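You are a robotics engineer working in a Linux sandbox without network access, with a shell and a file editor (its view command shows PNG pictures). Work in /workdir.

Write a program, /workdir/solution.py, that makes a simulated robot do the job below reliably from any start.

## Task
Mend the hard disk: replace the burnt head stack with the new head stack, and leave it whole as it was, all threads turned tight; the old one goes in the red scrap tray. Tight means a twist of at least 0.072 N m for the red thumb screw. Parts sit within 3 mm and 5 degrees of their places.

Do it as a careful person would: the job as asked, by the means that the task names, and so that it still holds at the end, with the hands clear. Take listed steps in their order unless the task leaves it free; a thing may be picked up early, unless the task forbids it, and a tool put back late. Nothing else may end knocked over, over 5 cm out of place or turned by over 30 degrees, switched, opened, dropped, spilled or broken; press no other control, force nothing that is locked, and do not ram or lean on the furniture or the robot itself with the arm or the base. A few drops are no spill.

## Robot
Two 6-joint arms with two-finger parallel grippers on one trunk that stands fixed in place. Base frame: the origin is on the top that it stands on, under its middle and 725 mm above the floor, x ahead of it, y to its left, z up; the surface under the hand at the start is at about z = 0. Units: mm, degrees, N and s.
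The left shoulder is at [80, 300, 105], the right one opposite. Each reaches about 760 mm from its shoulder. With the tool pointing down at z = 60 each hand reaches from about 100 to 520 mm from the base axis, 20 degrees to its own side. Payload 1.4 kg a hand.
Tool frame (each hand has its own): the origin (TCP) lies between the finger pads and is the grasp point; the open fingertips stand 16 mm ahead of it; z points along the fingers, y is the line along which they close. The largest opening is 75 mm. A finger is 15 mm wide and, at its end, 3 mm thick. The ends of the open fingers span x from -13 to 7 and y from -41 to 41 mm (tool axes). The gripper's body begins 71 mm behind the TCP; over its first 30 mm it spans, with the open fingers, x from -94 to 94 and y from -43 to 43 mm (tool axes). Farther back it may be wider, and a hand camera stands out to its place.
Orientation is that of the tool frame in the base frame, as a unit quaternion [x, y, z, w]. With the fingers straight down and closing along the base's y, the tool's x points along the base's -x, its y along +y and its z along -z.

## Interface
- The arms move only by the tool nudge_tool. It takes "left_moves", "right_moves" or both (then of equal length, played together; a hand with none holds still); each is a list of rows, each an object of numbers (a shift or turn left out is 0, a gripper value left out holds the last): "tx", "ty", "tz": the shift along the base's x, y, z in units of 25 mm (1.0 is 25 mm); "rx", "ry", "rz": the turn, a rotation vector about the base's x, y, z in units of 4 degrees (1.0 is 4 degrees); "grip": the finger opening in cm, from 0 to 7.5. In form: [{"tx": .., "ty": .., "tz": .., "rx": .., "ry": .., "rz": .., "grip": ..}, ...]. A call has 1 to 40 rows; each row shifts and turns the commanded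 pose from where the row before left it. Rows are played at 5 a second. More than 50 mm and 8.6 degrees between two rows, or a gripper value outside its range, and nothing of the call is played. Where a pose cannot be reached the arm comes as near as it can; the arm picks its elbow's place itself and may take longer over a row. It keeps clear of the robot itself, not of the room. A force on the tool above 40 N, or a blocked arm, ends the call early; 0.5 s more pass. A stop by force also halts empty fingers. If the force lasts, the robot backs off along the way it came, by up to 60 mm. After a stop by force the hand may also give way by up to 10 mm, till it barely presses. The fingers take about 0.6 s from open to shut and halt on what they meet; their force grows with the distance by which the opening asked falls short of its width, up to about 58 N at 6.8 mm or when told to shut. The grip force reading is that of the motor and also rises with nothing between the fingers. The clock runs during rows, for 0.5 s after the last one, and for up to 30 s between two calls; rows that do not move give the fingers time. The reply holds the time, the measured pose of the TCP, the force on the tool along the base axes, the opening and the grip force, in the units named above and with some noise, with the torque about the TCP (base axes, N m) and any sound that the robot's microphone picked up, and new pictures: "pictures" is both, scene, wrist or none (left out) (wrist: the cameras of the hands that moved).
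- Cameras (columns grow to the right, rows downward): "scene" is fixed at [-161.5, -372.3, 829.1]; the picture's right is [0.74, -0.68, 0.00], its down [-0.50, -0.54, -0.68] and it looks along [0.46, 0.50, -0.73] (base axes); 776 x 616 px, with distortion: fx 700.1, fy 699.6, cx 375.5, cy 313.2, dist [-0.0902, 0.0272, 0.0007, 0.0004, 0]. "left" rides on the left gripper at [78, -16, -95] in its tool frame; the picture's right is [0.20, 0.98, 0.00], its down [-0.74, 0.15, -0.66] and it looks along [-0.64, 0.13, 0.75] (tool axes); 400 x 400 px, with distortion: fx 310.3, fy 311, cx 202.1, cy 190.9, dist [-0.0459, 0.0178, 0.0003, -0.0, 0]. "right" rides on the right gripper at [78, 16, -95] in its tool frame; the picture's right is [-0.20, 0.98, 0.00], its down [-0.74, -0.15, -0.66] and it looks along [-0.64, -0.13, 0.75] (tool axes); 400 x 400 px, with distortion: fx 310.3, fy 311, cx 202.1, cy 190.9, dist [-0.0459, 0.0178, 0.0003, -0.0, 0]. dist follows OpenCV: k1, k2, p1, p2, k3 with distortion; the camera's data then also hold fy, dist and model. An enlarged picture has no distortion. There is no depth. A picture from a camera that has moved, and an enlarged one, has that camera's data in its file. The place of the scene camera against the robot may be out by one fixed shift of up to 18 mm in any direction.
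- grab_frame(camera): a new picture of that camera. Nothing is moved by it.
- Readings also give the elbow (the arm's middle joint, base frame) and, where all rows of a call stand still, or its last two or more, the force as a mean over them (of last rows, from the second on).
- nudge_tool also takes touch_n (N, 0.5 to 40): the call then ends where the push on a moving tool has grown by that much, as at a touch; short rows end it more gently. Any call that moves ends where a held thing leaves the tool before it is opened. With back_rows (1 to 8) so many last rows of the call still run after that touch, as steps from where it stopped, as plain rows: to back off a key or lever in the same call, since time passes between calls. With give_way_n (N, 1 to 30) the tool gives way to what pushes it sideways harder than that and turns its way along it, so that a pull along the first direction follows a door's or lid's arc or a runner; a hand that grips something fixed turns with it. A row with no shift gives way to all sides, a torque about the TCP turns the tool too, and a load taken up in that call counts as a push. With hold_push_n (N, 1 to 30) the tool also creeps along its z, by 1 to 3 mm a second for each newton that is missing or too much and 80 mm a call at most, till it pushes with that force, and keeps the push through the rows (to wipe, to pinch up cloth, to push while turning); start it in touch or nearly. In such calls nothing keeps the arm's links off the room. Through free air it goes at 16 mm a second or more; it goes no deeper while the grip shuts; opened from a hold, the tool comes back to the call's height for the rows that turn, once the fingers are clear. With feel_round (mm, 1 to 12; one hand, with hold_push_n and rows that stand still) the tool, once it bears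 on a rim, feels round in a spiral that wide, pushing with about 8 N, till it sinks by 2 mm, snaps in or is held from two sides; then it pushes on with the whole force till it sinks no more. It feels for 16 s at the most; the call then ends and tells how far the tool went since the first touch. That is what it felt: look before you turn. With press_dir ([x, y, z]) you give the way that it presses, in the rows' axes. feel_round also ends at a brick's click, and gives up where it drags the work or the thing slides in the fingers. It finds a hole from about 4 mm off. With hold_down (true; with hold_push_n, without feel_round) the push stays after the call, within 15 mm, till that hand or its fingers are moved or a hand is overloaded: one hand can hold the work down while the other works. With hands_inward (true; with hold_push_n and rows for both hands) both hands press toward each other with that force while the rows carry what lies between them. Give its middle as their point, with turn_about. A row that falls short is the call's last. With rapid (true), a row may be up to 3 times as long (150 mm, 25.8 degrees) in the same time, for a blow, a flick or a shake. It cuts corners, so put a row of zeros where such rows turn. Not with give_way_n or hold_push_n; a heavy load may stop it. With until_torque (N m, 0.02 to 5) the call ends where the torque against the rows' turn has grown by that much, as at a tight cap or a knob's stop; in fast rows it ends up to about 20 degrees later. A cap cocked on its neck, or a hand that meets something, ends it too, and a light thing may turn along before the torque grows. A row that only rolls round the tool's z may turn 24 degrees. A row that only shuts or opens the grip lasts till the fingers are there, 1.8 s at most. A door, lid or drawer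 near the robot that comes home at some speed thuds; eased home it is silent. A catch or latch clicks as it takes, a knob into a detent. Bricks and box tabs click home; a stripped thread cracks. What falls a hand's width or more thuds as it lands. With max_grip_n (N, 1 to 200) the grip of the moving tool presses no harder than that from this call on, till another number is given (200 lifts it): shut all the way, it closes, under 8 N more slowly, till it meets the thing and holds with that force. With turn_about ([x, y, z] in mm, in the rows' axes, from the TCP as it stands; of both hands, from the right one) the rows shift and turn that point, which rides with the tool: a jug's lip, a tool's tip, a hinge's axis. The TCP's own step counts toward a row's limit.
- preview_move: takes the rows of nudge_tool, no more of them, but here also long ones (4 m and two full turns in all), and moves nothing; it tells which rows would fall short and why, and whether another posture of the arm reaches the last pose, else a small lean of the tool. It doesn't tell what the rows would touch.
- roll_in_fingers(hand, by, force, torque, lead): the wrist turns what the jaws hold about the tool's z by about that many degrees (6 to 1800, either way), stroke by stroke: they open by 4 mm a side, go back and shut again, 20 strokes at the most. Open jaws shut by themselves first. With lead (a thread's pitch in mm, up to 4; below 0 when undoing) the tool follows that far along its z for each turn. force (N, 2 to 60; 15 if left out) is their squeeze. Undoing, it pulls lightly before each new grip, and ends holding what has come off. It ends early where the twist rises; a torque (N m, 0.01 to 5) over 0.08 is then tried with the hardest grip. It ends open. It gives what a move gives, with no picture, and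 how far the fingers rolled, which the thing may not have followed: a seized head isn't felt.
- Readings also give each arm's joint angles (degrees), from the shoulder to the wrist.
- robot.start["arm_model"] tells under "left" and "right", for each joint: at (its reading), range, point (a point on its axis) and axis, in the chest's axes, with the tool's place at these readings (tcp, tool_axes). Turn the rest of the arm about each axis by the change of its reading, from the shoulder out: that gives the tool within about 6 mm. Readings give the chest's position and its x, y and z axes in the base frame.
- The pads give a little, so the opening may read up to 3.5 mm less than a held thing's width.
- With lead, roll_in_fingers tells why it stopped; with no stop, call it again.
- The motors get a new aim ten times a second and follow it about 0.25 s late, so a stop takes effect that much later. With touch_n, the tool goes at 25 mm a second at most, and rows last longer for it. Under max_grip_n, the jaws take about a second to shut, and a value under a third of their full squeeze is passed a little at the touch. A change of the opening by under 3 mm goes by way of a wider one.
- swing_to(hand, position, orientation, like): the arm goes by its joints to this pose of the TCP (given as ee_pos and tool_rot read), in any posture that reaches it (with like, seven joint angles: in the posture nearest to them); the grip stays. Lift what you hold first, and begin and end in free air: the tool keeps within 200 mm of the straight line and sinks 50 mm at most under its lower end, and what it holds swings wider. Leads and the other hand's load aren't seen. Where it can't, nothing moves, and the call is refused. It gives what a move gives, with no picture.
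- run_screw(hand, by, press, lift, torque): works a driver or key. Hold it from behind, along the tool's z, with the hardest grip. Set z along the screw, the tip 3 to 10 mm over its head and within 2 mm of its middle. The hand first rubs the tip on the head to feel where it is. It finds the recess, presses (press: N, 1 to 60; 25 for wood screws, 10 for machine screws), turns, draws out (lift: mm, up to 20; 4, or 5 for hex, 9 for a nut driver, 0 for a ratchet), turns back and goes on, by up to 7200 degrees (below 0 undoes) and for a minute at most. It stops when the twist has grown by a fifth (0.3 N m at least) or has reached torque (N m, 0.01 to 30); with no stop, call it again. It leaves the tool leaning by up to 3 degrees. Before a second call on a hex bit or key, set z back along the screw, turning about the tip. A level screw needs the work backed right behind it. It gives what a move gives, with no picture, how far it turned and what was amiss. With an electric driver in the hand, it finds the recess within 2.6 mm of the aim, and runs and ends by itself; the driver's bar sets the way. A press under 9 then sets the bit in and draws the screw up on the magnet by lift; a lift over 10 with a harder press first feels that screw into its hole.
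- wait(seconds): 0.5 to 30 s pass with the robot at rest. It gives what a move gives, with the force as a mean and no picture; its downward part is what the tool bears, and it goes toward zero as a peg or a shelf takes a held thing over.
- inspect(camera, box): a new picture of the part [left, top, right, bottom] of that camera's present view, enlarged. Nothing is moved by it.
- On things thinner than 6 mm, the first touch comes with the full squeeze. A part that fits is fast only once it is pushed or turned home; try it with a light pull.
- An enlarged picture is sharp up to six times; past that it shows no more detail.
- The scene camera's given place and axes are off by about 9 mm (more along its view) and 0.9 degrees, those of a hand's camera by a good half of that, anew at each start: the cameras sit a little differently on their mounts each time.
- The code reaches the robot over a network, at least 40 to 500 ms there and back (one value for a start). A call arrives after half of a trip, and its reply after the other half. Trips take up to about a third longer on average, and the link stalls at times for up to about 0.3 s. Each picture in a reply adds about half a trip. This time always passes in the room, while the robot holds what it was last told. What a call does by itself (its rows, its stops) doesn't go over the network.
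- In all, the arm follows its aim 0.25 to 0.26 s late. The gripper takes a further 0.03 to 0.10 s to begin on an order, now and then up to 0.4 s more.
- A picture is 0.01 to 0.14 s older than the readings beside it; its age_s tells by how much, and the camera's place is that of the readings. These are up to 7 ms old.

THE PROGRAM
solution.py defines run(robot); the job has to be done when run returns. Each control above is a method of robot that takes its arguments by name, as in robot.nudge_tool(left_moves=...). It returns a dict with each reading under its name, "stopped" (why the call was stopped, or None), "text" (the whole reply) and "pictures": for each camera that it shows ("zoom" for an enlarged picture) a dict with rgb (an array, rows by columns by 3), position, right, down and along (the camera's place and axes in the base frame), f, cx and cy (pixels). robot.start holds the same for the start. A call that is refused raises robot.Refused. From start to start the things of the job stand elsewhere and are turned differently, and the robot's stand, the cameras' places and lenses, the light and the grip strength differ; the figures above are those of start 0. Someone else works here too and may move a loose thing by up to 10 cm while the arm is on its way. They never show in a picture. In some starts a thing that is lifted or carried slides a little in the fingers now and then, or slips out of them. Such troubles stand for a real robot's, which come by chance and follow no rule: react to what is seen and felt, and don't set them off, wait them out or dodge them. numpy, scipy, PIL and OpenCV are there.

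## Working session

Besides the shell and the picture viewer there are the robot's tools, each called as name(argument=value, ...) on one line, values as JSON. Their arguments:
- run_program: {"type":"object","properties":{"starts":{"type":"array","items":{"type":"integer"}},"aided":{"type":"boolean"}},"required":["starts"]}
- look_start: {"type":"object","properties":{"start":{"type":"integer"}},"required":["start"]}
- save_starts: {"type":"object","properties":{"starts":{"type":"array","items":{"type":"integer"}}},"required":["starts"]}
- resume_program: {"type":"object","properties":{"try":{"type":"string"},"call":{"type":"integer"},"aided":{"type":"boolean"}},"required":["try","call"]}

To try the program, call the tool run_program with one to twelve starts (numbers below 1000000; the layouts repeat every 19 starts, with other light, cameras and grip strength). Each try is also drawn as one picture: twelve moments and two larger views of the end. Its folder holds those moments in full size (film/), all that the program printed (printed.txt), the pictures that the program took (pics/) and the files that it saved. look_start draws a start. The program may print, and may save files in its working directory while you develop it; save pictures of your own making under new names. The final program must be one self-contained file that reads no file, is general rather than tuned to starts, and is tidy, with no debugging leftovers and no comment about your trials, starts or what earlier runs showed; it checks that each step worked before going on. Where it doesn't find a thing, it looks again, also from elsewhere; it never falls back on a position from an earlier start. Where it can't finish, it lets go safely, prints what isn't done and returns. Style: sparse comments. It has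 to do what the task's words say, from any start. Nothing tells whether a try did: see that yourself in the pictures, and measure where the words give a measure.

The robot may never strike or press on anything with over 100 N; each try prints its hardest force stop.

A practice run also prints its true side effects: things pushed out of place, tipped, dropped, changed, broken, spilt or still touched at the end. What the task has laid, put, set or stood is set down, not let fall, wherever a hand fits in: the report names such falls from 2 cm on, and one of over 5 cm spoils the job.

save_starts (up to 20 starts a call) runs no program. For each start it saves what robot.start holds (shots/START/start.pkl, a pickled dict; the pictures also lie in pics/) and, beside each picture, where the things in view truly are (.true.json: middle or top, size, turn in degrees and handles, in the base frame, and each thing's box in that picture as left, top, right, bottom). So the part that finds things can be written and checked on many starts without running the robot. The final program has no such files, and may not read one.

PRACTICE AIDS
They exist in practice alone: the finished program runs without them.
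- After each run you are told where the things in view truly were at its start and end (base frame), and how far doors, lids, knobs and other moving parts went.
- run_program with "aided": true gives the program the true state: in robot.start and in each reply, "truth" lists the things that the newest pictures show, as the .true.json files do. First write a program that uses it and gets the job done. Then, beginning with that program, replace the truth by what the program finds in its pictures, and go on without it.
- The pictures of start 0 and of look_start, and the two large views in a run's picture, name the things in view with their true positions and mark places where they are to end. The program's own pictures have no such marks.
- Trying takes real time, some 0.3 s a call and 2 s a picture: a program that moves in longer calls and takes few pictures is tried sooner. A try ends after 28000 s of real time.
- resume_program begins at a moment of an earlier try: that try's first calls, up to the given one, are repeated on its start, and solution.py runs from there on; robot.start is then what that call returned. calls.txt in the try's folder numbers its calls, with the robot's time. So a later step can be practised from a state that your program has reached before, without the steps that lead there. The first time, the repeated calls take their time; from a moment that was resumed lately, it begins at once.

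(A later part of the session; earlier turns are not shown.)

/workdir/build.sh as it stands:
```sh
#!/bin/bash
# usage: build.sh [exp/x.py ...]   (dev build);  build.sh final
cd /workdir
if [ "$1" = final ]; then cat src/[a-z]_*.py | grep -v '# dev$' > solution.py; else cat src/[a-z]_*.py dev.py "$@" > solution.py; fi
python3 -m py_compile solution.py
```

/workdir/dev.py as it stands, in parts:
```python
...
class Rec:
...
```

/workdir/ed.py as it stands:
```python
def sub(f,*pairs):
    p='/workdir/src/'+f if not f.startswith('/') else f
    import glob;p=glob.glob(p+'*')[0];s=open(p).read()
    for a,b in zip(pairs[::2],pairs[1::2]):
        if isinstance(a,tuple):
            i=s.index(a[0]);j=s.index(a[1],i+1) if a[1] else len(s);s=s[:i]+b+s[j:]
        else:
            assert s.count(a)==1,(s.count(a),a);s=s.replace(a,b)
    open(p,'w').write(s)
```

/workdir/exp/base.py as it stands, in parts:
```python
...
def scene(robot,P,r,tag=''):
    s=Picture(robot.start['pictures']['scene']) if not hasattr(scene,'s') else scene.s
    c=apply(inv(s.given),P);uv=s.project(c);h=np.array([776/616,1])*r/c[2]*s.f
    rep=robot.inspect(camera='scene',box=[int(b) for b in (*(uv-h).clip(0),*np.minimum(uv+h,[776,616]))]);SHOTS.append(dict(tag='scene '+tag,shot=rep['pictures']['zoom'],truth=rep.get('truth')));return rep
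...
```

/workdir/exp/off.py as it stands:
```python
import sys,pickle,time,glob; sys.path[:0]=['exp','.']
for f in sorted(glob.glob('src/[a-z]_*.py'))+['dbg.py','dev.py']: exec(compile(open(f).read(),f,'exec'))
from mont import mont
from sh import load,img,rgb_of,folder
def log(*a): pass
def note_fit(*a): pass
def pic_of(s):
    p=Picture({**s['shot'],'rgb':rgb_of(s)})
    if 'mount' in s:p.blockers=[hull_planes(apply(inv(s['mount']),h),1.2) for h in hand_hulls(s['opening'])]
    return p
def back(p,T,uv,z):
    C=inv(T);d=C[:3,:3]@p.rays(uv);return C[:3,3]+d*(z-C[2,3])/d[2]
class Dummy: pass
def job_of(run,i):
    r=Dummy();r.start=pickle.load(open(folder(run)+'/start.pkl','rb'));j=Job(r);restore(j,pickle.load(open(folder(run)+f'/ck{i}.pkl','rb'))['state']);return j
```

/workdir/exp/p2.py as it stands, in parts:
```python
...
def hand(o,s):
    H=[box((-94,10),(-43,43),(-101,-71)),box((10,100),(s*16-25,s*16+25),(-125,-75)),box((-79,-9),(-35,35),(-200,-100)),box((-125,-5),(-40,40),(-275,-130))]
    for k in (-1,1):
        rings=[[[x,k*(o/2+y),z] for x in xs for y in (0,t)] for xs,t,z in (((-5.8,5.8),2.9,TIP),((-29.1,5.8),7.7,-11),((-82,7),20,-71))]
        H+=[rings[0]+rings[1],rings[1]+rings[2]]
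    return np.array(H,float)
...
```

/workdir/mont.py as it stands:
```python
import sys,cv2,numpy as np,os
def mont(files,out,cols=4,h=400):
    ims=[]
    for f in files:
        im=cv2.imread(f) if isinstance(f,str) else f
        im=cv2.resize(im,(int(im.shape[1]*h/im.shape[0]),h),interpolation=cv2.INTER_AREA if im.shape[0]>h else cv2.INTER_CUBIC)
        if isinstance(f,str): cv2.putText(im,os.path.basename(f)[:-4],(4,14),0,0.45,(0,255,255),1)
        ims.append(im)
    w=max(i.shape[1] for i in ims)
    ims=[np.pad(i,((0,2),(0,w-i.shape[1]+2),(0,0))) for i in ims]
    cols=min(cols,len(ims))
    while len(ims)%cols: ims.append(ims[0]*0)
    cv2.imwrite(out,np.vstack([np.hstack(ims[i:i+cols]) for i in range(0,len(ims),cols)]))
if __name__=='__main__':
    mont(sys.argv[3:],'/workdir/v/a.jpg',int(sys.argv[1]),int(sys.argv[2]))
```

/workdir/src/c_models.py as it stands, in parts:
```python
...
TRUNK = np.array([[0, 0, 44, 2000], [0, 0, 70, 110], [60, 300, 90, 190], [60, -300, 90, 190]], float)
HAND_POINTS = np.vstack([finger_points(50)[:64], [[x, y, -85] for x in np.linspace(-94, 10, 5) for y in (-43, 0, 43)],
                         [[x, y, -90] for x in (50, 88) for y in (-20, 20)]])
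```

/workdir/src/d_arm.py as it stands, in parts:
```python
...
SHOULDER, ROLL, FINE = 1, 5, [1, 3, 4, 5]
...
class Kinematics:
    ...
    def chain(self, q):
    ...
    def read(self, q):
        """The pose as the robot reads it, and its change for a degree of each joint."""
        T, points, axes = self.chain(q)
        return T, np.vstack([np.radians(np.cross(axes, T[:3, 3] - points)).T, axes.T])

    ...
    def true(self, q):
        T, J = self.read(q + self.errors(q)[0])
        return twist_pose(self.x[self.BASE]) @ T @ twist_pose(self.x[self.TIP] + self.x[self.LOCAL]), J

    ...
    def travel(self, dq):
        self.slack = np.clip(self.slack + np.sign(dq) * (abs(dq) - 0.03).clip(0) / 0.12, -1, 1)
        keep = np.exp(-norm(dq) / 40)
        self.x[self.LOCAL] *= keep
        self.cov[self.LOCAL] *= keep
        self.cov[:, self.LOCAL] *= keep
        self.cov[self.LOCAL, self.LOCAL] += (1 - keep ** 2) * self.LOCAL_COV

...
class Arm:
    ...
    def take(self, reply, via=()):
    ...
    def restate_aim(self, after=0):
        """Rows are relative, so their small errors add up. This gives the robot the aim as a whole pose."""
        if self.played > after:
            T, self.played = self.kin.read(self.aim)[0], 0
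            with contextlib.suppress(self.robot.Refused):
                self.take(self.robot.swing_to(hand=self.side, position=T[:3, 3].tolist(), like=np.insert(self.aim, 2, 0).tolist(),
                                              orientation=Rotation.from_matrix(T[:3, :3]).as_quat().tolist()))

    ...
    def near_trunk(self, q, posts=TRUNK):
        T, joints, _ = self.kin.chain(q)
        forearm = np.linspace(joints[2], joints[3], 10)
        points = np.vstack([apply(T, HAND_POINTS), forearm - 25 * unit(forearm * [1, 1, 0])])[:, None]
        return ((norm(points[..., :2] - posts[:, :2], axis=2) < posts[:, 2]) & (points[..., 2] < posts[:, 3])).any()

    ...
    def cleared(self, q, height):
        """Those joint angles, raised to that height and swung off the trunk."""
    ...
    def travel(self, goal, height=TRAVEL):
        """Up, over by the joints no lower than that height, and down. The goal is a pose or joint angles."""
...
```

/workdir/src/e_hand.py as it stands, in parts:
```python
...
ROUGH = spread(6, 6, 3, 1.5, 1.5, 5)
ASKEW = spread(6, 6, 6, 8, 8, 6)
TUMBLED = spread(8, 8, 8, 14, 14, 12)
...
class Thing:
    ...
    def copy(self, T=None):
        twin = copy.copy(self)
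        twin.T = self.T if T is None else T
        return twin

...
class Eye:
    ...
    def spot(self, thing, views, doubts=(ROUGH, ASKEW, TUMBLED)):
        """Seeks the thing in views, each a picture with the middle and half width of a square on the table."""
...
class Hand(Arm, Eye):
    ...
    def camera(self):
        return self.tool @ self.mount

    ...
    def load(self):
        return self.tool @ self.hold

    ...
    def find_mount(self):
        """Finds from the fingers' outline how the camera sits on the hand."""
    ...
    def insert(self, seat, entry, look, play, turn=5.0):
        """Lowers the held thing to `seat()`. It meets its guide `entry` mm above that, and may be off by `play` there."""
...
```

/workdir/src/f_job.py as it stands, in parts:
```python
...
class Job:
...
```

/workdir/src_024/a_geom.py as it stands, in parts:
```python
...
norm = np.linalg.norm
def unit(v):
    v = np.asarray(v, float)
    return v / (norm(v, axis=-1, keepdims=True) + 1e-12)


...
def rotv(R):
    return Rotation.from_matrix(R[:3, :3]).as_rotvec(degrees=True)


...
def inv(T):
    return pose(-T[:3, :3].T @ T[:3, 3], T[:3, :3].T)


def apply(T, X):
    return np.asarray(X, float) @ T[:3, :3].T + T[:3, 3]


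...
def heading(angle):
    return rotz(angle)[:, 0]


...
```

```bash
cd /workdir && python3 - <<'E'
import pickle,numpy as np
D=pickle.load(open('/workdir/runs/025_start27/rec.pkl','rb'))
for i in (46,49,52):
    k,kw,o=D['rec'][i]
    print(k,kw.get('rapid'),[l[50:] for l in o['text'].split('\n') if 'reach' in l],o['left_joint angles'])
    print(np.round([[r[c]*(25 if c[0]=='t' else 4) for c in ('tx','ty','tz','rx','ry','rz')] for r in kw['left_moves'][{46:8}.get(i,0):][:4]],1).tolist())
print(D['rec'][47][0],D['rec'][47][2]['text'][:200])
E
cat > exp/k3.py <<'E'
def run(robot):
    st=robot.start;robot2=Rec(robot);robot2.start=pickle.load(open('/workdir/runs/025_start27/start.pkl','rb'));h=Hand(robot2,'left');h.take(st);h.aim=h.q;h.played=1;h.restate_aim()
    print(h.q);last=h.kin.read(h.aim)[0]
    for dq in ([2,0,0,0,0,0],[5,0,0,0,0,0],[20,0,0,0,0,0],[-20,0,0,0,0,0],[0,-5,0,0,0,0],[0,-20,0,0,0,0],[0,0,4,0,0,0],[0,0,10,0,0,0],[0,0,0,5,0,0],[0,0,0,30,0,0],[0,0,0,-10,0,0],[0,0,0,0,5,0],[0,0,0,0,0,-5],[0,0,0,0,0,-30],[0,0,0,0,0,30]):
        T=h.kin.read(h.aim+dq)[0];step=np.r_[(T[:3,3]-last[:3,3])/25,rotv(T@inv(last))/4]
        r=robot.preview_move(left_moves=[dict(zip(("tx","ty","tz","rx","ry","rz"),step.round(6).tolist()))]);print(dq,r['text'][:170].replace('\n',' '))
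E
./build.sh exp/k3.py; python3 - <<'E'
import sys;sys.path.insert(0,'/workdir')
from mont import mont
import cv2
mont([cv2.imread(f'/workdir/shots/{s}/pics/000_scene.png') for s in (109,13,110,117,106,102)],'/workdir/v/a.jpg',3,420)
E
```

```text
nudge_tool True ["rm can: row 10 (row 10: the arm would meet the robot's body; short by 5.0 mm and 6.0 degrees)"] [7.9, -36.6, 0.0, 143.6, 42.9, 87.3, 7.3]
[[-13.9, -10.6, 0.3, 6.0, 0.7, -16.6], [-12.3, -8.3, 0.3, 5.7, 0.2, -16.8], [-10.4, -7.2, 0.3, 5.3, -0.1, -16.9], [-9.2, -6.8, -3.6, 5.0, 1.0, -17.2]]
nudge_tool True ["rm can: row 3 (row 3: the arm would meet the robot's body; short by 8.0 mm and 11.0 degrees)"] [7.9, -37.9, 0.0, 143.6, 43.1, 87.3, 6.6]
[[0.7, -0.1, 4.4, -0.2, -1.4, -0.0], [0.1, -0.0, 0.8, -0.0, -0.3, 0.0], [-7.1, -4.4, 3.5, 3.5, 0.2, -11.1], [-7.0, -4.1, -0.3, 3.8, 0.1, -11.3]]
nudge_tool True ["rm can: row 1 (row 1: the arm would meet the robot's body; short by 8.0 mm and 11.0 degrees)"] [7.8, -38.0, 0.0, 143.6, 43.1, 87.3, 6.6]
[[-6.8, -5.1, 1.2, 3.1, 1.1, -10.4], [-7.1, -4.0, -0.6, 3.6, 0.2, -11.4], [-9.8, -6.5, -0.0, 5.5, -0.2, -19.6], [-7.1, -8.6, 0.4, 4.0, -0.5, -17.5]]
swing_to clock: 72.2
left_ee_pos: [252.5, 260.8, 72.8]
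left_tool_rot: [0.018, 0.966, -0.054, 0.252]
left_wrist_force: [-0.2, -0.1, -0.5]
left_ft_torque: [0.04, -0.02, -0.03]
left_opening: 13.8
left_grasp_force
```

resume_program(try="025_start27", call=48)

```text
start 27: the program ran to its end; ended at 73 s after 16 calls; force stops 0; side effects: hd head is still touched; picture: runs/027_start27/film.png
truly, at the start (base frame, mm): new head stack middle [312.0, 300.0, 9.0], turned 88.0 degrees; hard disk cover middle [310.0, 100.0, 32.0], turned -90.0 degrees; red thumb screw middle [244.0, 144.0, 34.0], turned -90.0 degrees; red thumb screw middle [376.0, 143.0, 34.0], turned -90.0 degrees; red thumb screw middle [244.0, 57.0, 34.0], turned -90.0 degrees; red thumb screw middle [376.0, 56.0, 34.0], turned -90.0 degrees; red scrap tray top [445.0, 260.0, 4.0], turned -90.0 degrees; red scrap tray middle [445.0, 260.0, 12.0], turned -90.0 degrees; screw holder middle [340.0, 265.0, 6.0], turned -90.0 degrees; slim laptop drive middle [465.0, -250.0, 23.0], turned -90.0 degrees; yellow shock pad middle [460.0, -345.0, 3.0], turned -96.0 degrees; orange sealing frame middle [302.0, -255.0, 7.0], turned -88.0 degrees; bridge board middle [440.0, -420.0, 8.0], turned -85.0 degrees; head stack stand middle [258.0, 265.0, 12.0], turned -90.0 degrees; rugged case shell middle [310.0, -420.0, 23.0], turned -90.0 degrees; hard disk body middle [310.0, 100.0, 17.0], turned -90.0 degrees
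truly, at the end (base frame, mm): new head stack middle [249.0, 255.0, 56.0], turned 20.0 degrees; hard disk cover middle [310.0, 100.0, 32.0], turned -90.0 degrees; red thumb screw middle [244.0, 144.0, 34.0], turned -90.0 degrees; red thumb screw middle [376.0, 143.0, 34.0], turned -90.0 degrees; red thumb screw middle [244.0, 57.0, 34.0], turned -90.0 degrees; red thumb screw middle [376.0, 56.0, 34.0], turned -90.0 degrees; red scrap tray top [445.0, 260.0, 4.0], turned -90.0 degrees; head stack stand middle [258.0, 265.0, 12.0], turned -90.0 degrees; screw holder middle [340.0, 265.0, 6.0], turned -90.0 degrees; rugged case lid middle [302.0, -585.0, 6.0], turned -92.0 degrees; hard disk body middle [310.0, 100.0, 17.0], turned -90.0 degrees; red scrap tray middle [445.0, 260.0, 12.0], turned -90.0 degrees; orange sealing frame middle [302.0, -255.0, 7.0], turned -88.0 degrees; hard disk leaflet middle [614.0, 100.0, 133.0], turned -90.0 degrees; folded teal t-shirt middle [274.0, 678.0, 29.0], turned -89.0 degrees; folded teal t-shirt middle [281.0, 681.0, 9.0], turned -91.0 degrees
[  7.77 -36.58 143.62  43.09  87.33   6.39]
[2, 0, 0, 0, 0, 0] every row is in reach
[5, 0, 0, 0, 0, 0] every row is in reach
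[20, 0, 0, 0, 0, 0] left hand would fall short: row 1 (row 1: the arm would meet the robot's body; short by 47.0 mm and 14.0 degrees; another posture of the arm reaches the last pose)
[-20, 0, 0, 0, 0, 0] left hand would fall short: row 1 (row 1: the arm would meet the robot's body; short by 41.0 mm and 12.0 degrees; another posture of the arm reaches the last pose)
[0, -5, 0, 0, 0, 0] every row is in reach
[0, -20, 0, 0, 0, 0] every row is in reach
[0, 0, 4, 0, 0, 0] left hand would fall short: row 1 (row 1: the arm would meet the robot's body; short by 25.0 mm and 3.0 degrees; no clear posture reaches the last pose from here; it does
[0, 0, 10, 0, 0, 0] left hand would fall short: row 1 (row 1: the arm would meet the robot's body; short by 69.0 mm and 10.0 degrees; no clear posture reaches the last pose from here; it doe
[0, 0, 0, 5, 0, 0] left hand would fall short: row 1 (row 1: the arm would meet the robot's body; short by 16.0 mm and 4.0 degrees; no clear posture reaches the last pose from here; it does
[0, 0, 0, 30, 0, 0] left hand would fall short: row 1 (row 1: the arm would meet the robot's body; short by 118.0 mm and 28.0 degrees; no clear posture reaches the last pose from here; it do
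[0, 0, 0, -10, 0, 0] every row is in reach
[0, 0, 0, 0, 5, 0] left hand would fall short: row 1 (row 1: the arm would meet the robot's body; short by 6.0 mm and 2.0 degrees; no clear posture reaches the last pose from here; it does 
[0, 0, 0, 0, 0, -5] left hand would fall short: row 1 (row 1: the arm would meet the robot's body; short by 3.0 mm and 4.0 degrees; no clear posture reaches the last pose from here; it does 
[0, 0, 0, 0, 0, -30] left hand would fall short: row 1 (row 1: the arm would meet the robot's body; short by 22.0 mm and 29.0 degrees; no clear posture reaches the last pose from here; it doe
[0, 0, 0, 0, 0, 30] every row is in reach
```

View /workdir/v/a.jpg

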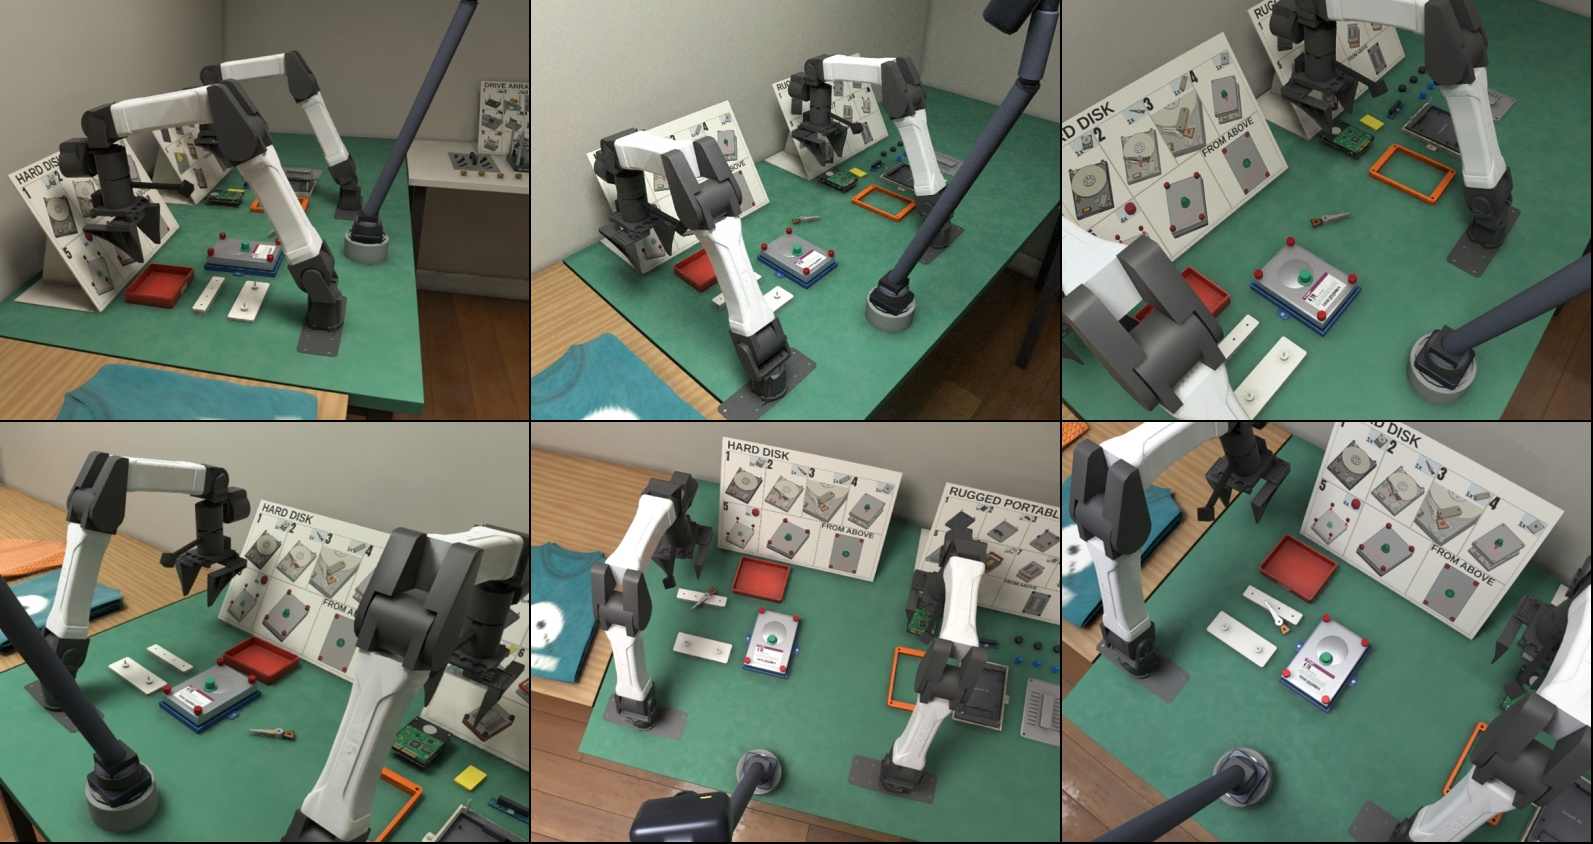

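```bash
cd /workdir && python3 - <<'E'
from ed import sub
sub('d_',
('    def cleared(self','    def travel(self, goal'),'''    def cleared(self, q, height):
        """Those joint angles, raised to that height, unfolded from the arm's foot and swung off the trunk."""
        for _ in range(90):
            T, J = self.kin.true(q)
            if T[2, 3] < height - 0.05:
                q = q + np.eye(6)[SHOULDER] * (height - T[2, 3]) / J[2, SHOULDER]
            elif self.near_trunk(q, TRUNK[2:]):
                q = q + [0, 0.3, -1, 0.7, 0, 0]
            elif self.near_trunk(q, TRUNK[:2]):
                q = q + self.outward
            else:
                break
        return q

''',
('    def park(self)','    def hover'),'''    def choose_rest(self, eye, rank):
        """Of the postures that are out of the way, takes one that hides little of the table from that eye."""
        def hiding(q):
            T, joints, _ = self.kin.chain(q)
            arm = np.vstack([*np.linspace(joints[:-1], joints[1:], 8), apply(T, HAND_POINTS)])
            return (norm(np.cross(rays[:, None], arm - eye), axis=2).min(1) < 45).sum()

        rays = unit([[270, 70, 0] + r * heading(a) - eye for r in range(30, 240, 40) for a in range(0, 360, 15)])
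        self.rest = sorted((self.kin.q0 + angle * self.outward for angle in (45, 70, 20, 100)), key=hiding)[rank % 4]
        log("rest", self.side, [int(hiding(self.kin.q0 + a * self.outward)) for a in (0, 20, 45, 70, 100)])  # dev

    def park(self):
        if abs(self.rest - self.q).max() > 5:
            self.travel(self.rest, 100)

''',
'''        self.q, self.aim = self.kin.q0.copy(), self.kin.q0.copy()
''','''        self.q = self.aim = self.rest = self.kin.q0
''')
sub('e_','def spot(self, thing, views, doubts=(ROUGH, ASKEW, TUMBLED)):','def spot(self, thing, views, doubts=(ROUGH, ASKEW, TUMBLED), least=0.66):',
'doubts, 0.66, 70)','doubts, least, 70)')
sub('f_','''        hand.find_mount()
        self.right.find_mount()
''','''        for arm in (hand, self.right):
            arm.find_mount()
            arm.choose_rest(scene.camera[:3, 3], self.failures)
''','views, [ROUGH, ASKEW])','views, [ROUGH, ASKEW], 0.42)')
E
cat > exp/k2.py <<'E'
exec(open('exp/off.py').read())
L=[]
def log(*a): L.append(a[2])
for f in sorted(glob.glob('shots/*/start.pkl')):
    r=Dummy();r.start=pickle.load(open(f,'rb'));j=Job(r);L.clear()
    for h in (j.left,j.right):h.choose_rest(j.scene.camera[:3,3],0)
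    if max(max(l[1:]) for l in L)>5:print(f[6:9],j.scene.camera[:3,3].round(),L)
E
python3 exp/k2.py; grep -h "sight" runs/025_*/log.txt | awk '{print $3}' | sort -n | head -8 | tr '\n' ' '
```

```text
10/ [-92. 422. 760.] [[29, 14, 4, 0, 0], [0, 0, 0, 0, 0]]
105 [-107.  375.  784.] [[19, 8, 3, 0, 0], [0, 0, 0, 0, 0]]
109 [ -14. 1116.  547.] [[41, 45, 66, 112, 20], [0, 0, 0, 0, 0]]
110 [-52. 389. 785.] [[24, 9, 3, 0, 0], [0, 0, 0, 0, 0]]
114 [-230.  396.  773.] [[19, 10, 4, 2, 0], [0, 0, 0, 0, 0]]
13/ [-372.  742.  806.] [[49, 37, 31, 28, 33], [0, 0, 0, 0, 0]]
9/s [-197. -706.  917.] [[0, 0, 0, 0, 0], [18, 9, 3, 0, 0]]
0.68 0.71 0.72 0.72 0.72 0.72 0.73 0.73 
```

```bash
cd /workdir && ./build.sh
```

```text
(no output)
```

run_program(starts=[26,27,109,13,101,117,106,21,36,115], aided=true)

```text
start 26: the program ran to its end; ended at 1841 s after 865 calls; force stops 0; side effects: none; picture: runs/028_start26/film.png
truly, at the start (base frame, mm): new head stack middle [278.0, 132.0, 13.0], turned -90.0 degrees; hard disk cover middle [260.0, 0.0, 32.0], turned -90.0 degrees; red thumb screw middle [194.0, 44.0, 34.0], turned -90.0 degrees; red thumb screw middle [326.0, 43.0, 34.0], turned -90.0 degrees; red thumb screw middle [194.0, -43.0, 34.0], turned -90.0 degrees; red thumb screw middle [326.0, -44.0, 34.0], turned -90.0 degrees; red scrap tray top [395.0, 160.0, 4.0], turned -90.0 degrees; slim laptop drive middle [415.0, -350.0, 23.0], turned -90.0 degrees; red scrap tray middle [395.0, 160.0, 12.0], turned -90.0 degrees; yellow shock pad middle [410.0, -445.0, 3.0], turned -96.0 degrees; orange sealing frame middle [252.0, -355.0, 7.0], turned -88.0 degrees; screw holder middle [299.0, 156.0, 6.0], turned -87.0 degrees; head stack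 stand middle [208.0, 165.0, 12.0], turned -90.0 degrees; rugged case shell middle [260.0, -520.0, 23.0], turned -90.0 degrees; portable drive leaflet middle [584.0, -520.0, 133.0], turned -90.0 degrees; hard disk leaflet middle [561.0, -3.0, 133.0], turned -91.0 degrees
truly, at the end (base frame, mm): hard disk cover middle [259.0, 0.0, 32.0], turned -90.0 degrees; red thumb screw middle [194.0, 44.0, 34.0], turned -79.0 degrees; red thumb screw middle [326.0, 43.0, 34.0], turned -91.0 degrees; red thumb screw middle [194.0, -43.0, 34.0], turned -5.0 degrees; red thumb screw middle [326.0, -44.0, 34.0], turned -97.0 degrees; burnt head stack middle [400.0, 154.0, 11.0], turned 1.0 degrees; red scrap tray top [395.0, 160.0, 4.0], turned -90.0 degrees; rugged case shell middle [260.0, -520.0, 23.0], turned -90.0 degrees; folded teal t-shirt middle [224.0, 578.0, 29.0], turned -89.0 degrees; folded teal t-shirt middle [231.0, 581.0, 9.0], turned -91.0 degrees; bridge board middle [390.0, -520.0, 8.0], turned -85.0 degrees; yellow shock pad middle [410.0, -445.0, 3.0], turned -96.0 degrees; rugged case lid middle [252.0, -685.0, 6.0], turned -92.0 degrees; orange sealing frame middle [252.0, -355.0, 7.0], turned -88.0 degrees; slim laptop drive middle [415.0, -350.0, 23.0], turned -90.0 degrees; portable drive leaflet middle [584.0, -520.0, 133.0], turned -90.0 degrees
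Trouble in the step 'fit and tighten screw 2': the arm fell short.
Trouble in the step 'fit and tighten screw 4': the arm fell short.
Trouble in the step 'fit and tighten screw 4': the arm fell short.
The disk is mended.

start 27: the program ran to its end; ended at 881 s after 428 calls; force stops 0; side effects: none; picture: runs/028_start27/film.png
truly, at the start (base frame, mm): new head stack middle [312.0, 300.0, 9.0], turned 88.0 degrees; hard disk cover middle [310.0, 100.0, 32.0], turned -90.0 degrees; red thumb screw middle [244.0, 144.0, 34.0], turned -90.0 degrees; red thumb screw middle [376.0, 143.0, 34.0], turned -90.0 degrees; red thumb screw middle [244.0, 57.0, 34.0], turned -90.0 degrees; red thumb screw middle [376.0, 56.0, 34.0], turned -90.0 degrees; red scrap tray top [445.0, 260.0, 4.0], turned -90.0 degrees; red scrap tray middle [445.0, 260.0, 12.0], turned -90.0 degrees; screw holder middle [340.0, 265.0, 6.0], turned -90.0 degrees; slim laptop drive middle [465.0, -250.0, 23.0], turned -90.0 degrees; yellow shock pad middle [460.0, -345.0, 3.0], turned -96.0 degrees; orange sealing frame middle [302.0, -255.0, 7.0], turned -88.0 degrees; bridge board middle [440.0, -420.0, 8.0], turned -85.0 degrees; head stack stand middle [258.0, 265.0, 12.0], turned -90.0 degrees; rugged case shell middle [310.0, -420.0, 23.0], turned -90.0 degrees; hard disk body middle [310.0, 100.0, 17.0], turned -90.0 degrees
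truly, at the end (base frame, mm): new head stack middle [270.0, 102.0, 22.0], turned -90.0 degrees; hard disk cover middle [313.0, -47.0, 18.0], turned -90.0 degrees; top magnet middle [195.0, 102.0, 5.0], turned -90.0 degrees; red thumb screw middle [337.0, 217.0, 15.0], turned -1.0 degrees; red thumb screw middle [339.0, 313.0, 15.0], turned -1.0 degrees; red thumb screw middle [339.0, 281.0, 15.0], turned 16.0 degrees; red thumb screw middle [338.0, 249.0, 15.0], turned 9.0 degrees; burnt head stack middle [451.0, 258.0, 11.0], turned 16.0 degrees; red scrap tray top [445.0, 260.0, 4.0], turned -90.0 degrees; rugged case lid middle [302.0, -585.0, 6.0], turned -92.0 degrees; rugged case shell middle [310.0, -420.0, 23.0], turned -90.0 degrees; folded teal t-shirt middle [274.0, 678.0, 29.0], turned -89.0 degrees; folded teal t-shirt middle [281.0, 681.0, 9.0], turned -91.0 degrees; bridge board middle [440.0, -420.0, 8.0], turned -85.0 degrees; screw holder middle [338.0, 265.0, 6.0], turned -91.0 degrees; head stack stand middle [258.0, 265.0, 12.0], turned -90.0 degrees
Trouble in the step 'fit the magnet': no hand can move the magnet to a free spot.
Trouble in the step 'fit the magnet': no hand can move the magnet to a free spot.
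Trouble in the step 'fit the magnet': no hand can move the magnet to a free spot.
Not done: fit the magnet; fit the cover; fit and tighten screw 1; fit and tighten screw 2; fit and tighten screw 3; fit and tighten screw 4.

start 109: the program ran to its end; ended at 1632 s after 712 calls; force stops 0; side effects: none; picture: runs/028_start109/film.png
truly, at the start (base frame, mm): new head stack middle [222.0, -78.0, 7.0], turned -90.0 degrees; hard disk cover middle [260.0, 100.0, 32.0], turned -90.0 degrees; red thumb screw middle [194.0, 144.0, 34.0], turned -90.0 degrees; red thumb screw middle [326.0, 143.0, 34.0], turned -90.0 degrees; red thumb screw middle [194.0, 57.0, 34.0], turned -90.0 degrees; red thumb screw middle [326.0, 56.0, 34.0], turned -90.0 degrees; red scrap tray top [395.0, 260.0, 4.0], turned -90.0 degrees; slim laptop drive middle [415.0, -250.0, 23.0], turned -90.0 degrees; red scrap tray middle [395.0, 260.0, 12.0], turned -90.0 degrees; drive rest middle [415.0, -250.0, 9.0], turned -90.0 degrees; yellow shock pad middle [410.0, -345.0, 3.0], turned -96.0 degrees; screw holder middle [290.0, 265.0, 6.0], turned -90.0 degrees; bridge board middle [390.0, -420.0, 8.0], turned -85.0 degrees; orange sealing frame middle [252.0, -255.0, 7.0], turned -88.0 degrees; hard disk leaflet middle [569.0, 165.0, 133.0], turned -89.0 degrees; rugged case shell middle [260.0, -420.0, 23.0], turned -90.0 degrees
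truly, at the end (base frame, mm): hard disk cover middle [259.0, 100.0, 32.0], turned -90.0 degrees; red thumb screw middle [194.0, 144.0, 34.0], turned -70.0 degrees; red thumb screw middle [326.0, 143.0, 34.0], turned -84.0 degrees; red thumb screw middle [194.0, 57.0, 34.0], turned 7.0 degrees; red thumb screw middle [326.0, 56.0, 34.0], turned 2.0 degrees; burnt head stack middle [405.0, 259.0, 11.0], turned 19.0 degrees; red scrap tray top [395.0, 260.0, 4.0], turned -90.0 degrees; rugged case lid middle [252.0, -585.0, 6.0], turned -92.0 degrees; rugged case shell middle [260.0, -420.0, 23.0], turned -90.0 degrees; bridge board middle [390.0, -420.0, 8.0], turned -85.0 degrees; folded teal t-shirt middle [224.0, 678.0, 29.0], turned -89.0 degrees; yellow shock pad middle [410.0, -345.0, 3.0], turned -96.0 degrees; portable drive leaflet middle [584.0, -420.0, 133.0], turned -90.0 degrees; orange sealing frame middle [252.0, -255.0, 7.0], turned -88.0 degrees; slim laptop drive middle [415.0, -250.0, 23.0], turned -90.0 degrees; drive rest middle [415.0, -250.0, 9.0], turned -90.0 degrees
The disk is mended.

start 13: the program ran to its end; ended at 979 s after 427 calls; force stops 0; side effects: none; picture: runs/028_start13/film.png
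truly, at the start (base frame, mm): new head stack middle [362.0, -147.0, 7.0], turned 78.0 degrees; hard disk cover middle [260.0, 0.0, 32.0], turned -90.0 degrees; red thumb screw middle [194.0, 44.0, 34.0], turned -90.0 degrees; red thumb screw middle [326.0, 43.0, 34.0], turned -90.0 degrees; red thumb screw middle [194.0, -43.0, 34.0], turned -90.0 degrees; red thumb screw middle [326.0, -44.0, 34.0], turned -90.0 degrees; red scrap tray top [395.0, 160.0, 4.0], turned -90.0 degrees; slim laptop drive middle [415.0, -350.0, 23.0], turned -90.0 degrees; drive rest middle [415.0, -350.0, 9.0], turned -90.0 degrees; red scrap tray middle [395.0, 160.0, 12.0], turned -90.0 degrees; yellow shock pad middle [410.0, -445.0, 3.0], turned -96.0 degrees; orange sealing frame middle [252.0, -355.0, 7.0], turned -88.0 degrees; screw holder middle [290.0, 165.0, 6.0], turned -90.0 degrees; bridge board middle [390.0, -520.0, 8.0], turned -85.0 degrees; head stack stand middle [208.0, 165.0, 12.0], turned -90.0 degrees; rugged case shell middle [260.0, -520.0, 23.0], turned -90.0 degrees
truly, at the end (base frame, mm): new head stack middle [131.0, 104.0, 7.0], turned 1.0 degrees; hard disk cover middle [198.0, -151.0, 18.0], turned -90.0 degrees; top magnet middle [139.0, 0.0, 5.0], turned -90.0 degrees; red thumb screw middle [289.0, 120.0, 15.0], turned 5.0 degrees; red thumb screw middle [292.0, 184.0, 15.0], turned 22.0 degrees; red thumb screw middle [291.0, 153.0, 15.0], turned -15.0 degrees; burnt head stack middle [130.0, 59.0, 7.0], turned 1.0 degrees; folded teal t-shirt middle [224.0, 578.0, 29.0], turned -89.0 degrees; rugged case shell middle [260.0, -520.0, 23.0], turned -90.0 degrees; bridge board middle [390.0, -520.0, 8.0], turned -85.0 degrees; yellow shock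 pad middle [410.0, -445.0, 3.0], turned -96.0 degrees; rugged case lid middle [252.0, -685.0, 6.0], turned -92.0 degrees; orange sealing frame middle [252.0, -355.0, 7.0], turned -88.0 degrees; slim laptop drive middle [415.0, -350.0, 23.0], turned -90.0 degrees; drive rest middle [415.0, -350.0, 9.0], turned -90.0 degrees; portable drive leaflet middle [584.0, -520.0, 133.0], turned -90.0 degrees
Trouble in the step 'put the burnt head stack in the tray': a pose is out of reach.
Trouble in the step 'put the burnt head stack in the tray': a pose is out of reach.
Trouble in the step 'put the burnt head stack in the tray': a pose is out of reach.
Not done: put the burnt head stack in the tray; fit the new head stack; fit the magnet; fit the cover; fit and tighten screw 1; fit and tighten screw 2; fit and tighten screw 3; fit and tighten screw 4.

start 101: the program ran to its end; ended at 1605 s after 778 calls; force stops 0; side effects: none; picture: runs/028_start101/film.png
truly, at the start (base frame, mm): new head stack middle [290.0, -95.0, 7.0], turned 11.0 degrees; hard disk cover middle [210.0, 0.0, 32.0], turned -90.0 degrees; red thumb screw middle [144.0, 44.0, 34.0], turned -90.0 degrees; red thumb screw middle [276.0, 43.0, 34.0], turned -90.0 degrees; red thumb screw middle [144.0, -43.0, 34.0], turned -90.0 degrees; red thumb screw middle [276.0, -44.0, 34.0], turned -90.0 degrees; red scrap tray top [345.0, 160.0, 4.0], turned -90.0 degrees; slim laptop drive middle [365.0, -350.0, 23.0], turned -90.0 degrees; red scrap tray middle [345.0, 160.0, 12.0], turned -90.0 degrees; yellow shock pad middle [360.0, -445.0, 3.0], turned -96.0 degrees; screw holder middle [240.0, 165.0, 6.0], turned -90.0 degrees; orange sealing frame middle [202.0, -355.0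, 7.0], turned -88.0 degrees; bridge board middle [340.0, -520.0, 8.0], turned -85.0 degrees; portable drive leaflet middle [534.0, -520.0, 133.0], turned -90.0 degrees; hard disk leaflet middle [517.0, 25.0, 133.0], turned -90.0 degrees; head stack stand middle [158.0, 165.0, 12.0], turned -90.0 degrees
truly, at the end (base frame, mm): hard disk cover middle [210.0, 0.0, 32.0], turned -90.0 degrees; red thumb screw middle [144.0, 44.0, 34.0], turned -50.0 degrees; red thumb screw middle [276.0, 43.0, 34.0], turned -81.0 degrees; red thumb screw middle [144.0, -43.0, 34.0], turned 14.0 degrees; red thumb screw middle [276.0, -44.0, 34.0], turned 19.0 degrees; burnt head stack middle [354.0, 151.0, 7.0], turned -23.0 degrees; red scrap tray top [345.0, 160.0, 4.0], turned -90.0 degrees; bridge board middle [340.0, -520.0, 8.0], turned -85.0 degrees; rugged case shell middle [210.0, -520.0, 23.0], turned -90.0 degrees; yellow shock pad middle [360.0, -445.0, 3.0], turned -96.0 degrees; folded teal t-shirt middle [174.0, 578.0, 29.0], turned -89.0 degrees; folded teal t-shirt middle [181.0, 581.0, 9.0], turned -91.0 degrees; rugged case lid middle [202.0, -685.0, 6.0], turned -92.0 degrees; slim laptop drive middle [365.0, -350.0, 23.0], turned -90.0 degrees; portable drive leaflet middle [534.0, -520.0, 133.0], turned -90.0 degrees; orange sealing frame middle [202.0, -355.0, 7.0], turned -88.0 degrees
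Trouble in the step 'fit and tighten screw 3': the arm fell short.
The disk is mended.

start 117: the program ran to its end; ended at 863 s after 385 calls; force stops 0; side effects: none; picture: runs/028_start117/film.png
truly, at the start (base frame, mm): new head stack middle [267.0, -53.0, 7.0], turned -31.0 degrees; hard disk cover middle [260.0, 100.0, 32.0], turned -90.0 degrees; red thumb screw middle [194.0, 144.0, 34.0], turned -90.0 degrees; red thumb screw middle [326.0, 143.0, 34.0], turned -90.0 degrees; red thumb screw middle [194.0, 57.0, 34.0], turned -90.0 degrees; red thumb screw middle [326.0, 56.0, 34.0], turned -90.0 degrees; red scrap tray top [419.0, 122.0, 4.0], turned 93.0 degrees; slim laptop drive middle [415.0, -250.0, 23.0], turned -90.0 degrees; drive rest middle [415.0, -250.0, 9.0], turned -90.0 degrees; yellow shock pad middle [410.0, -345.0, 3.0], turned -96.0 degrees; screw holder middle [290.0, 265.0, 6.0], turned -90.0 degrees; bridge board middle [390.0, -420.0, 8.0], turned -85.0 degrees; orange sealing frame middle [252.0, -255.0, 7.0], turned -88.0 degrees; red scrap tray middle [419.0, 122.0, 12.0], turned 93.0 degrees; rugged case shell middle [260.0, -420.0, 23.0], turned -90.0 degrees; head stack stand middle [208.0, 265.0, 12.0], turned -90.0 degrees
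truly, at the end (base frame, mm): new head stack middle [220.0, 102.0, 22.0], turned -90.0 degrees; hard disk cover middle [170.0, -50.0, 18.0], turned -65.0 degrees; top magnet middle [136.0, 101.0, 5.0], turned -90.0 degrees; red thumb screw middle [288.0, 218.0, 15.0], turned -3.0 degrees; red thumb screw middle [288.0, 313.0, 15.0], turned 2.0 degrees; red thumb screw middle [288.0, 281.0, 15.0], turned 24.0 degrees; red thumb screw middle [288.0, 250.0, 15.0], turned 6.0 degrees; burnt head stack middle [423.0, 116.0, 11.0], turned -5.0 degrees; red scrap tray top [419.0, 122.0, 4.0], turned 93.0 degrees; rugged case lid middle [252.0, -585.0, 6.0], turned -92.0 degrees; rugged case shell middle [260.0, -420.0, 23.0], turned -90.0 degrees; folded teal t-shirt middle [224.0, 678.0, 29.0], turned -89.0 degrees; bridge board middle [390.0, -420.0, 8.0], turned -85.0 degrees; folded teal t-shirt middle [231.0, 681.0, 9.0], turned -91.0 degrees; yellow shock pad middle [410.0, -345.0, 3.0], turned -96.0 degrees; screw holder middle [288.0, 265.0, 6.0], turned -90.0 degrees
Trouble in the step 'fit the magnet': no hand can move the magnet to a free spot.
Trouble in the step 'fit the magnet': no hand can move the magnet to a free spot.
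Trouble in the step 'fit the magnet': no hand can move the magnet to a free spot.
Not done: fit the magnet; fit the cover; fit and tighten screw 1; fit and tighten screw 2; fit and tighten screw 3; fit and tighten screw 4.

start 106: the program ran to its end; ended at 900 s after 441 calls; force stops 0; side effects: none; picture: runs/028_start106/film.png
truly, at the start (base frame, mm): new head stack middle [379.0, 244.0, 19.0], turned -10.0 degrees; hard disk cover middle [310.0, 50.0, 32.0], turned -90.0 degrees; red thumb screw middle [244.0, 94.0, 34.0], turned -90.0 degrees; red thumb screw middle [376.0, 93.0, 34.0], turned -90.0 degrees; red thumb screw middle [244.0, 7.0, 34.0], turned -90.0 degrees; red thumb screw middle [376.0, 6.0, 34.0], turned -90.0 degrees; red scrap tray top [470.0, 121.0, 4.0], turned 90.0 degrees; screw holder middle [386.0, 256.0, 6.0], turned -88.0 degrees; slim laptop drive middle [465.0, -300.0, 23.0], turned -90.0 degrees; orange sealing frame middle [302.0, -305.0, 7.0], turned -88.0 degrees; yellow shock pad middle [460.0, -395.0, 3.0], turned -96.0 degrees; head stack stand middle [258.0, 215.0, 12.0], turned -90.0 degrees; red scrap tray middle [470.0, 121.0, 12.0], turned 90.0 degrees; bridge board middle [440.0, -470.0, 8.0], turned -85.0 degrees; rugged case shell middle [310.0, -470.0, 23.0], turned -90.0 degrees; hard disk body middle [310.0, 50.0, 17.0], turned -90.0 degrees
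truly, at the end (base frame, mm): new head stack middle [270.0, 52.0, 22.0], turned -91.0 degrees; hard disk cover middle [314.0, -96.0, 18.0], turned -90.0 degrees; top magnet middle [191.0, 53.0, 5.0], turned -90.0 degrees; red thumb screw middle [385.0, 212.0, 15.0], turned 2.0 degrees; red thumb screw middle [382.0, 307.0, 15.0], turned 15.0 degrees; red thumb screw middle [383.0, 276.0, 15.0], turned 29.0 degrees; red thumb screw middle [383.0, 243.0, 15.0], turned 6.0 degrees; burnt head stack middle [475.0, 119.0, 11.0], turned 56.0 degrees; red scrap tray top [470.0, 121.0, 4.0], turned 90.0 degrees; rugged case shell middle [310.0, -470.0, 23.0], turned -90.0 degrees; folded teal t-shirt middle [274.0, 628.0, 29.0], turned -89.0 degrees; folded teal t-shirt middle [281.0, 631.0, 9.0], turned -91.0 degrees; rugged case lid middle [302.0, -635.0, 6.0], turned -92.0 degrees; bridge board middle [440.0, -470.0, 8.0], turned -85.0 degrees; yellow shock pad middle [460.0, -395.0, 3.0], turned -96.0 degrees; orange sealing frame middle [302.0, -305.0, 7.0], turned -88.0 degrees
Trouble in the step 'fit the magnet': no hand can move the magnet to a free spot.
Trouble in the step 'fit the magnet': no hand can move the magnet to a free spot.
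Trouble in the step 'fit the magnet': no hand can move the magnet to a free spot.
Not done: fit the magnet; fit the cover; fit and tighten screw 1; fit and tighten screw 2; fit and tighten screw 3; fit and tighten screw 4.

start 21: the program ran to its end; ended at 1682 s after 816 calls; force stops 0; side effects: none; picture: runs/028_start21/film.png
truly, at the start (base frame, mm): new head stack middle [90.0, 79.0, 12.0], turned 1.0 degrees; hard disk cover middle [260.0, 0.0, 32.0], turned -90.0 degrees; red thumb screw middle [194.0, 44.0, 34.0], turned -90.0 degrees; red thumb screw middle [326.0, 43.0, 34.0], turned -90.0 degrees; red thumb screw middle [194.0, -43.0, 34.0], turned -90.0 degrees; red thumb screw middle [326.0, -44.0, 34.0], turned -90.0 degrees; red scrap tray top [403.0, 46.0, 4.0], turned -95.0 degrees; slim laptop drive middle [415.0, -350.0, 23.0], turned -90.0 degrees; drive rest middle [415.0, -350.0, 9.0], turned -90.0 degrees; yellow shock pad middle [410.0, -445.0, 3.0], turned -96.0 degrees; orange sealing frame middle [252.0, -355.0, 7.0], turned -88.0 degrees; screw holder middle [290.0, 165.0, 6.0], turned -90.0 degrees; bridge board middle [390.0, -520.0, 8.0], turned -85.0 degrees; red scrap tray middle [403.0, 46.0, 12.0], turned -95.0 degrees; rugged case shell middle [260.0, -520.0, 23.0], turned -90.0 degrees; portable drive leaflet middle [584.0, -520.0, 133.0], turned -90.0 degrees
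truly, at the end (base frame, mm): hard disk cover middle [261.0, 0.0, 32.0], turned -90.0 degrees; red thumb screw middle [194.0, 44.0, 34.0], turned -55.0 degrees; red thumb screw middle [326.0, 43.0, 34.0], turned -92.0 degrees; red thumb screw middle [194.0, -43.0, 34.0], turned -3.0 degrees; red thumb screw middle [326.0, -44.0, 34.0], turned -8.0 degrees; burnt head stack middle [407.0, 39.0, 11.0], turned 14.0 degrees; red scrap tray top [403.0, 46.0, 4.0], turned -95.0 degrees; folded teal t-shirt middle [224.0, 578.0, 29.0], turned -89.0 degrees; rugged case shell middle [260.0, -520.0, 23.0], turned -90.0 degrees; bridge board middle [390.0, -520.0, 8.0], turned -85.0 degrees; yellow shock pad middle [410.0, -445.0, 3.0], turned -96.0 degrees; rugged case lid middle [252.0, -685.0, 6.0], turned -92.0 degrees; orange sealing frame middle [252.0, -355.0, 7.0], turned -88.0 degrees; slim laptop drive middle [415.0, -350.0, 23.0], turned -90.0 degrees; drive rest middle [415.0, -350.0, 9.0], turned -90.0 degrees; portable drive leaflet middle [584.0, -520.0, 133.0], turned -90.0 degrees
Trouble in the step 'fit and tighten screw 3': the arm fell short.
The disk is mended.

start 36: the program ran to its end; ended at 1794 s after 753 calls; force stops 0; side effects: none; picture: runs/028_start36/film.png
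truly, at the start (base frame, mm): new head stack middle [130.0, 192.0, 9.0], turned -112.0 degrees; hard disk cover middle [260.0, 0.0, 32.0], turned -90.0 degrees; red thumb screw middle [194.0, 44.0, 34.0], turned -90.0 degrees; red thumb screw middle [326.0, 43.0, 34.0], turned -90.0 degrees; red thumb screw middle [194.0, -43.0, 34.0], turned -90.0 degrees; red thumb screw middle [326.0, -44.0, 34.0], turned -90.0 degrees; red scrap tray top [395.0, 160.0, 4.0], turned -90.0 degrees; slim laptop drive middle [415.0, -350.0, 23.0], turned -90.0 degrees; red scrap tray middle [395.0, 160.0, 12.0], turned -90.0 degrees; yellow shock pad middle [410.0, -445.0, 3.0], turned -96.0 degrees; orange sealing frame middle [252.0, -355.0, 7.0], turned -88.0 degrees; screw holder middle [290.0, 165.0, 6.0], turned -90.0 degrees; hard disk leaflet middle [571.0, 98.0, 133.0], turned -92.0 degrees; portable drive leaflet middle [584.0, -520.0, 133.0], turned -90.0 degrees; head stack stand middle [167.0, 143.0, 12.0], turned -95.0 degrees; hard disk body middle [260.0, 0.0, 17.0], turned -90.0 degrees
truly, at the end (base frame, mm): hard disk cover middle [260.0, 0.0, 32.0], turned -90.0 degrees; red thumb screw middle [194.0, 44.0, 34.0], turned -51.0 degrees; red thumb screw middle [326.0, 43.0, 34.0], turned -92.0 degrees; red thumb screw middle [194.0, -43.0, 34.0], turned -3.0 degrees; red thumb screw middle [326.0, -44.0, 34.0], turned 5.0 degrees; burnt head stack middle [402.0, 160.0, 11.0], turned 6.0 degrees; red scrap tray top [395.0, 160.0, 4.0], turned -90.0 degrees; rugged case shell middle [260.0, -520.0, 23.0], turned -90.0 degrees; folded teal t-shirt middle [224.0, 578.0, 29.0], turned -89.0 degrees; folded teal t-shirt middle [231.0, 581.0, 9.0], turned -91.0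 degrees; bridge board middle [390.0, -520.0, 8.0], turned -85.0 degrees; yellow shock pad middle [410.0, -445.0, 3.0], turned -96.0 degrees; rugged case lid middle [252.0, -685.0, 6.0], turned -92.0 degrees; slim laptop drive middle [415.0, -350.0, 23.0], turned -90.0 degrees; portable drive leaflet middle [584.0, -520.0, 133.0], turned -90.0 degrees; screw holder middle [287.0, 170.0, 6.0], turned -90.0 degrees
The disk is mended.

start 115: the program ran to its end; ended at 938 s after 455 calls; force stops 0; side effects: none; picture: runs/028_start115/film.png
truly, at the start (base frame, mm): new head stack middle [314.0, 104.0, 7.0], turned -176.0 degrees; hard disk cover middle [310.0, 0.0, 32.0], turned -90.0 degrees; red thumb screw middle [244.0, 44.0, 34.0], turned -90.0 degrees; red thumb screw middle [376.0, 43.0, 34.0], turned -90.0 degrees; red thumb screw middle [244.0, -43.0, 34.0], turned -90.0 degrees; red thumb screw middle [376.0, -44.0, 34.0], turned -90.0 degrees; red scrap tray top [445.0, 160.0, 4.0], turned -90.0 degrees; slim laptop drive middle [465.0, -350.0, 23.0], turned -90.0 degrees; orange sealing frame middle [302.0, -355.0, 7.0], turned -88.0 degrees; screw holder middle [340.0, 165.0, 6.0], turned -90.0 degrees; red scrap tray middle [445.0, 160.0, 12.0], turned -90.0 degrees; yellow shock pad middle [460.0, -445.0, 3.0], turned -96.0 degrees; head stack stand middle [258.0, 165.0, 12.0], turned -90.0 degrees; bridge board middle [440.0, -520.0, 8.0], turned -85.0 degrees; hard disk leaflet middle [629.0, 80.0, 133.0], turned -90.0 degrees; hard disk body middle [310.0, 0.0, 17.0], turned -90.0 degrees
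truly, at the end (base frame, mm): new head stack middle [270.0, 2.0, 22.0], turned -91.0 degrees; hard disk cover middle [245.0, -132.0, 18.0], turned -115.0 degrees; top magnet middle [186.0, 2.0, 5.0], turned -90.0 degrees; red thumb screw middle [340.0, 213.0, 15.0], turned 25.0 degrees; red thumb screw middle [340.0, 117.0, 15.0], turned -22.0 degrees; red thumb screw middle [340.0, 149.0, 15.0], turned 8.0 degrees; red thumb screw middle [340.0, 181.0, 15.0], turned 5.0 degrees; burnt head stack middle [446.0, 157.0, 11.0], turned 1.0 degrees; red scrap tray top [445.0, 160.0, 4.0], turned -90.0 degrees; folded teal t-shirt middle [274.0, 578.0, 29.0], turned -89.0 degrees; folded teal t-shirt middle [281.0, 581.0, 9.0], turned -91.0 degrees; rugged case shell middle [310.0, -520.0, 23.0], turned -90.0 degrees; bridge board middle [440.0, -520.0, 8.0], turned -85.0 degrees; orange sealing frame middle [302.0, -355.0, 7.0], turned -88.0 degrees; yellow shock pad middle [460.0, -445.0, 3.0], turned -96.0 degrees; rugged case lid middle [302.0, -685.0, 6.0], turned -92.0 degrees
Trouble in the step 'fit the magnet': no hand can move the magnet to a free spot.
Trouble in the step 'fit the magnet': no hand can move the magnet to a free spot.
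Trouble in the step 'fit the magnet': no hand can move the magnet to a free spot.
Not done: fit the magnet; fit the cover; fit and tighten screw 1; fit and tighten screw 2; fit and tighten screw 3; fit and tighten screw 4.
```

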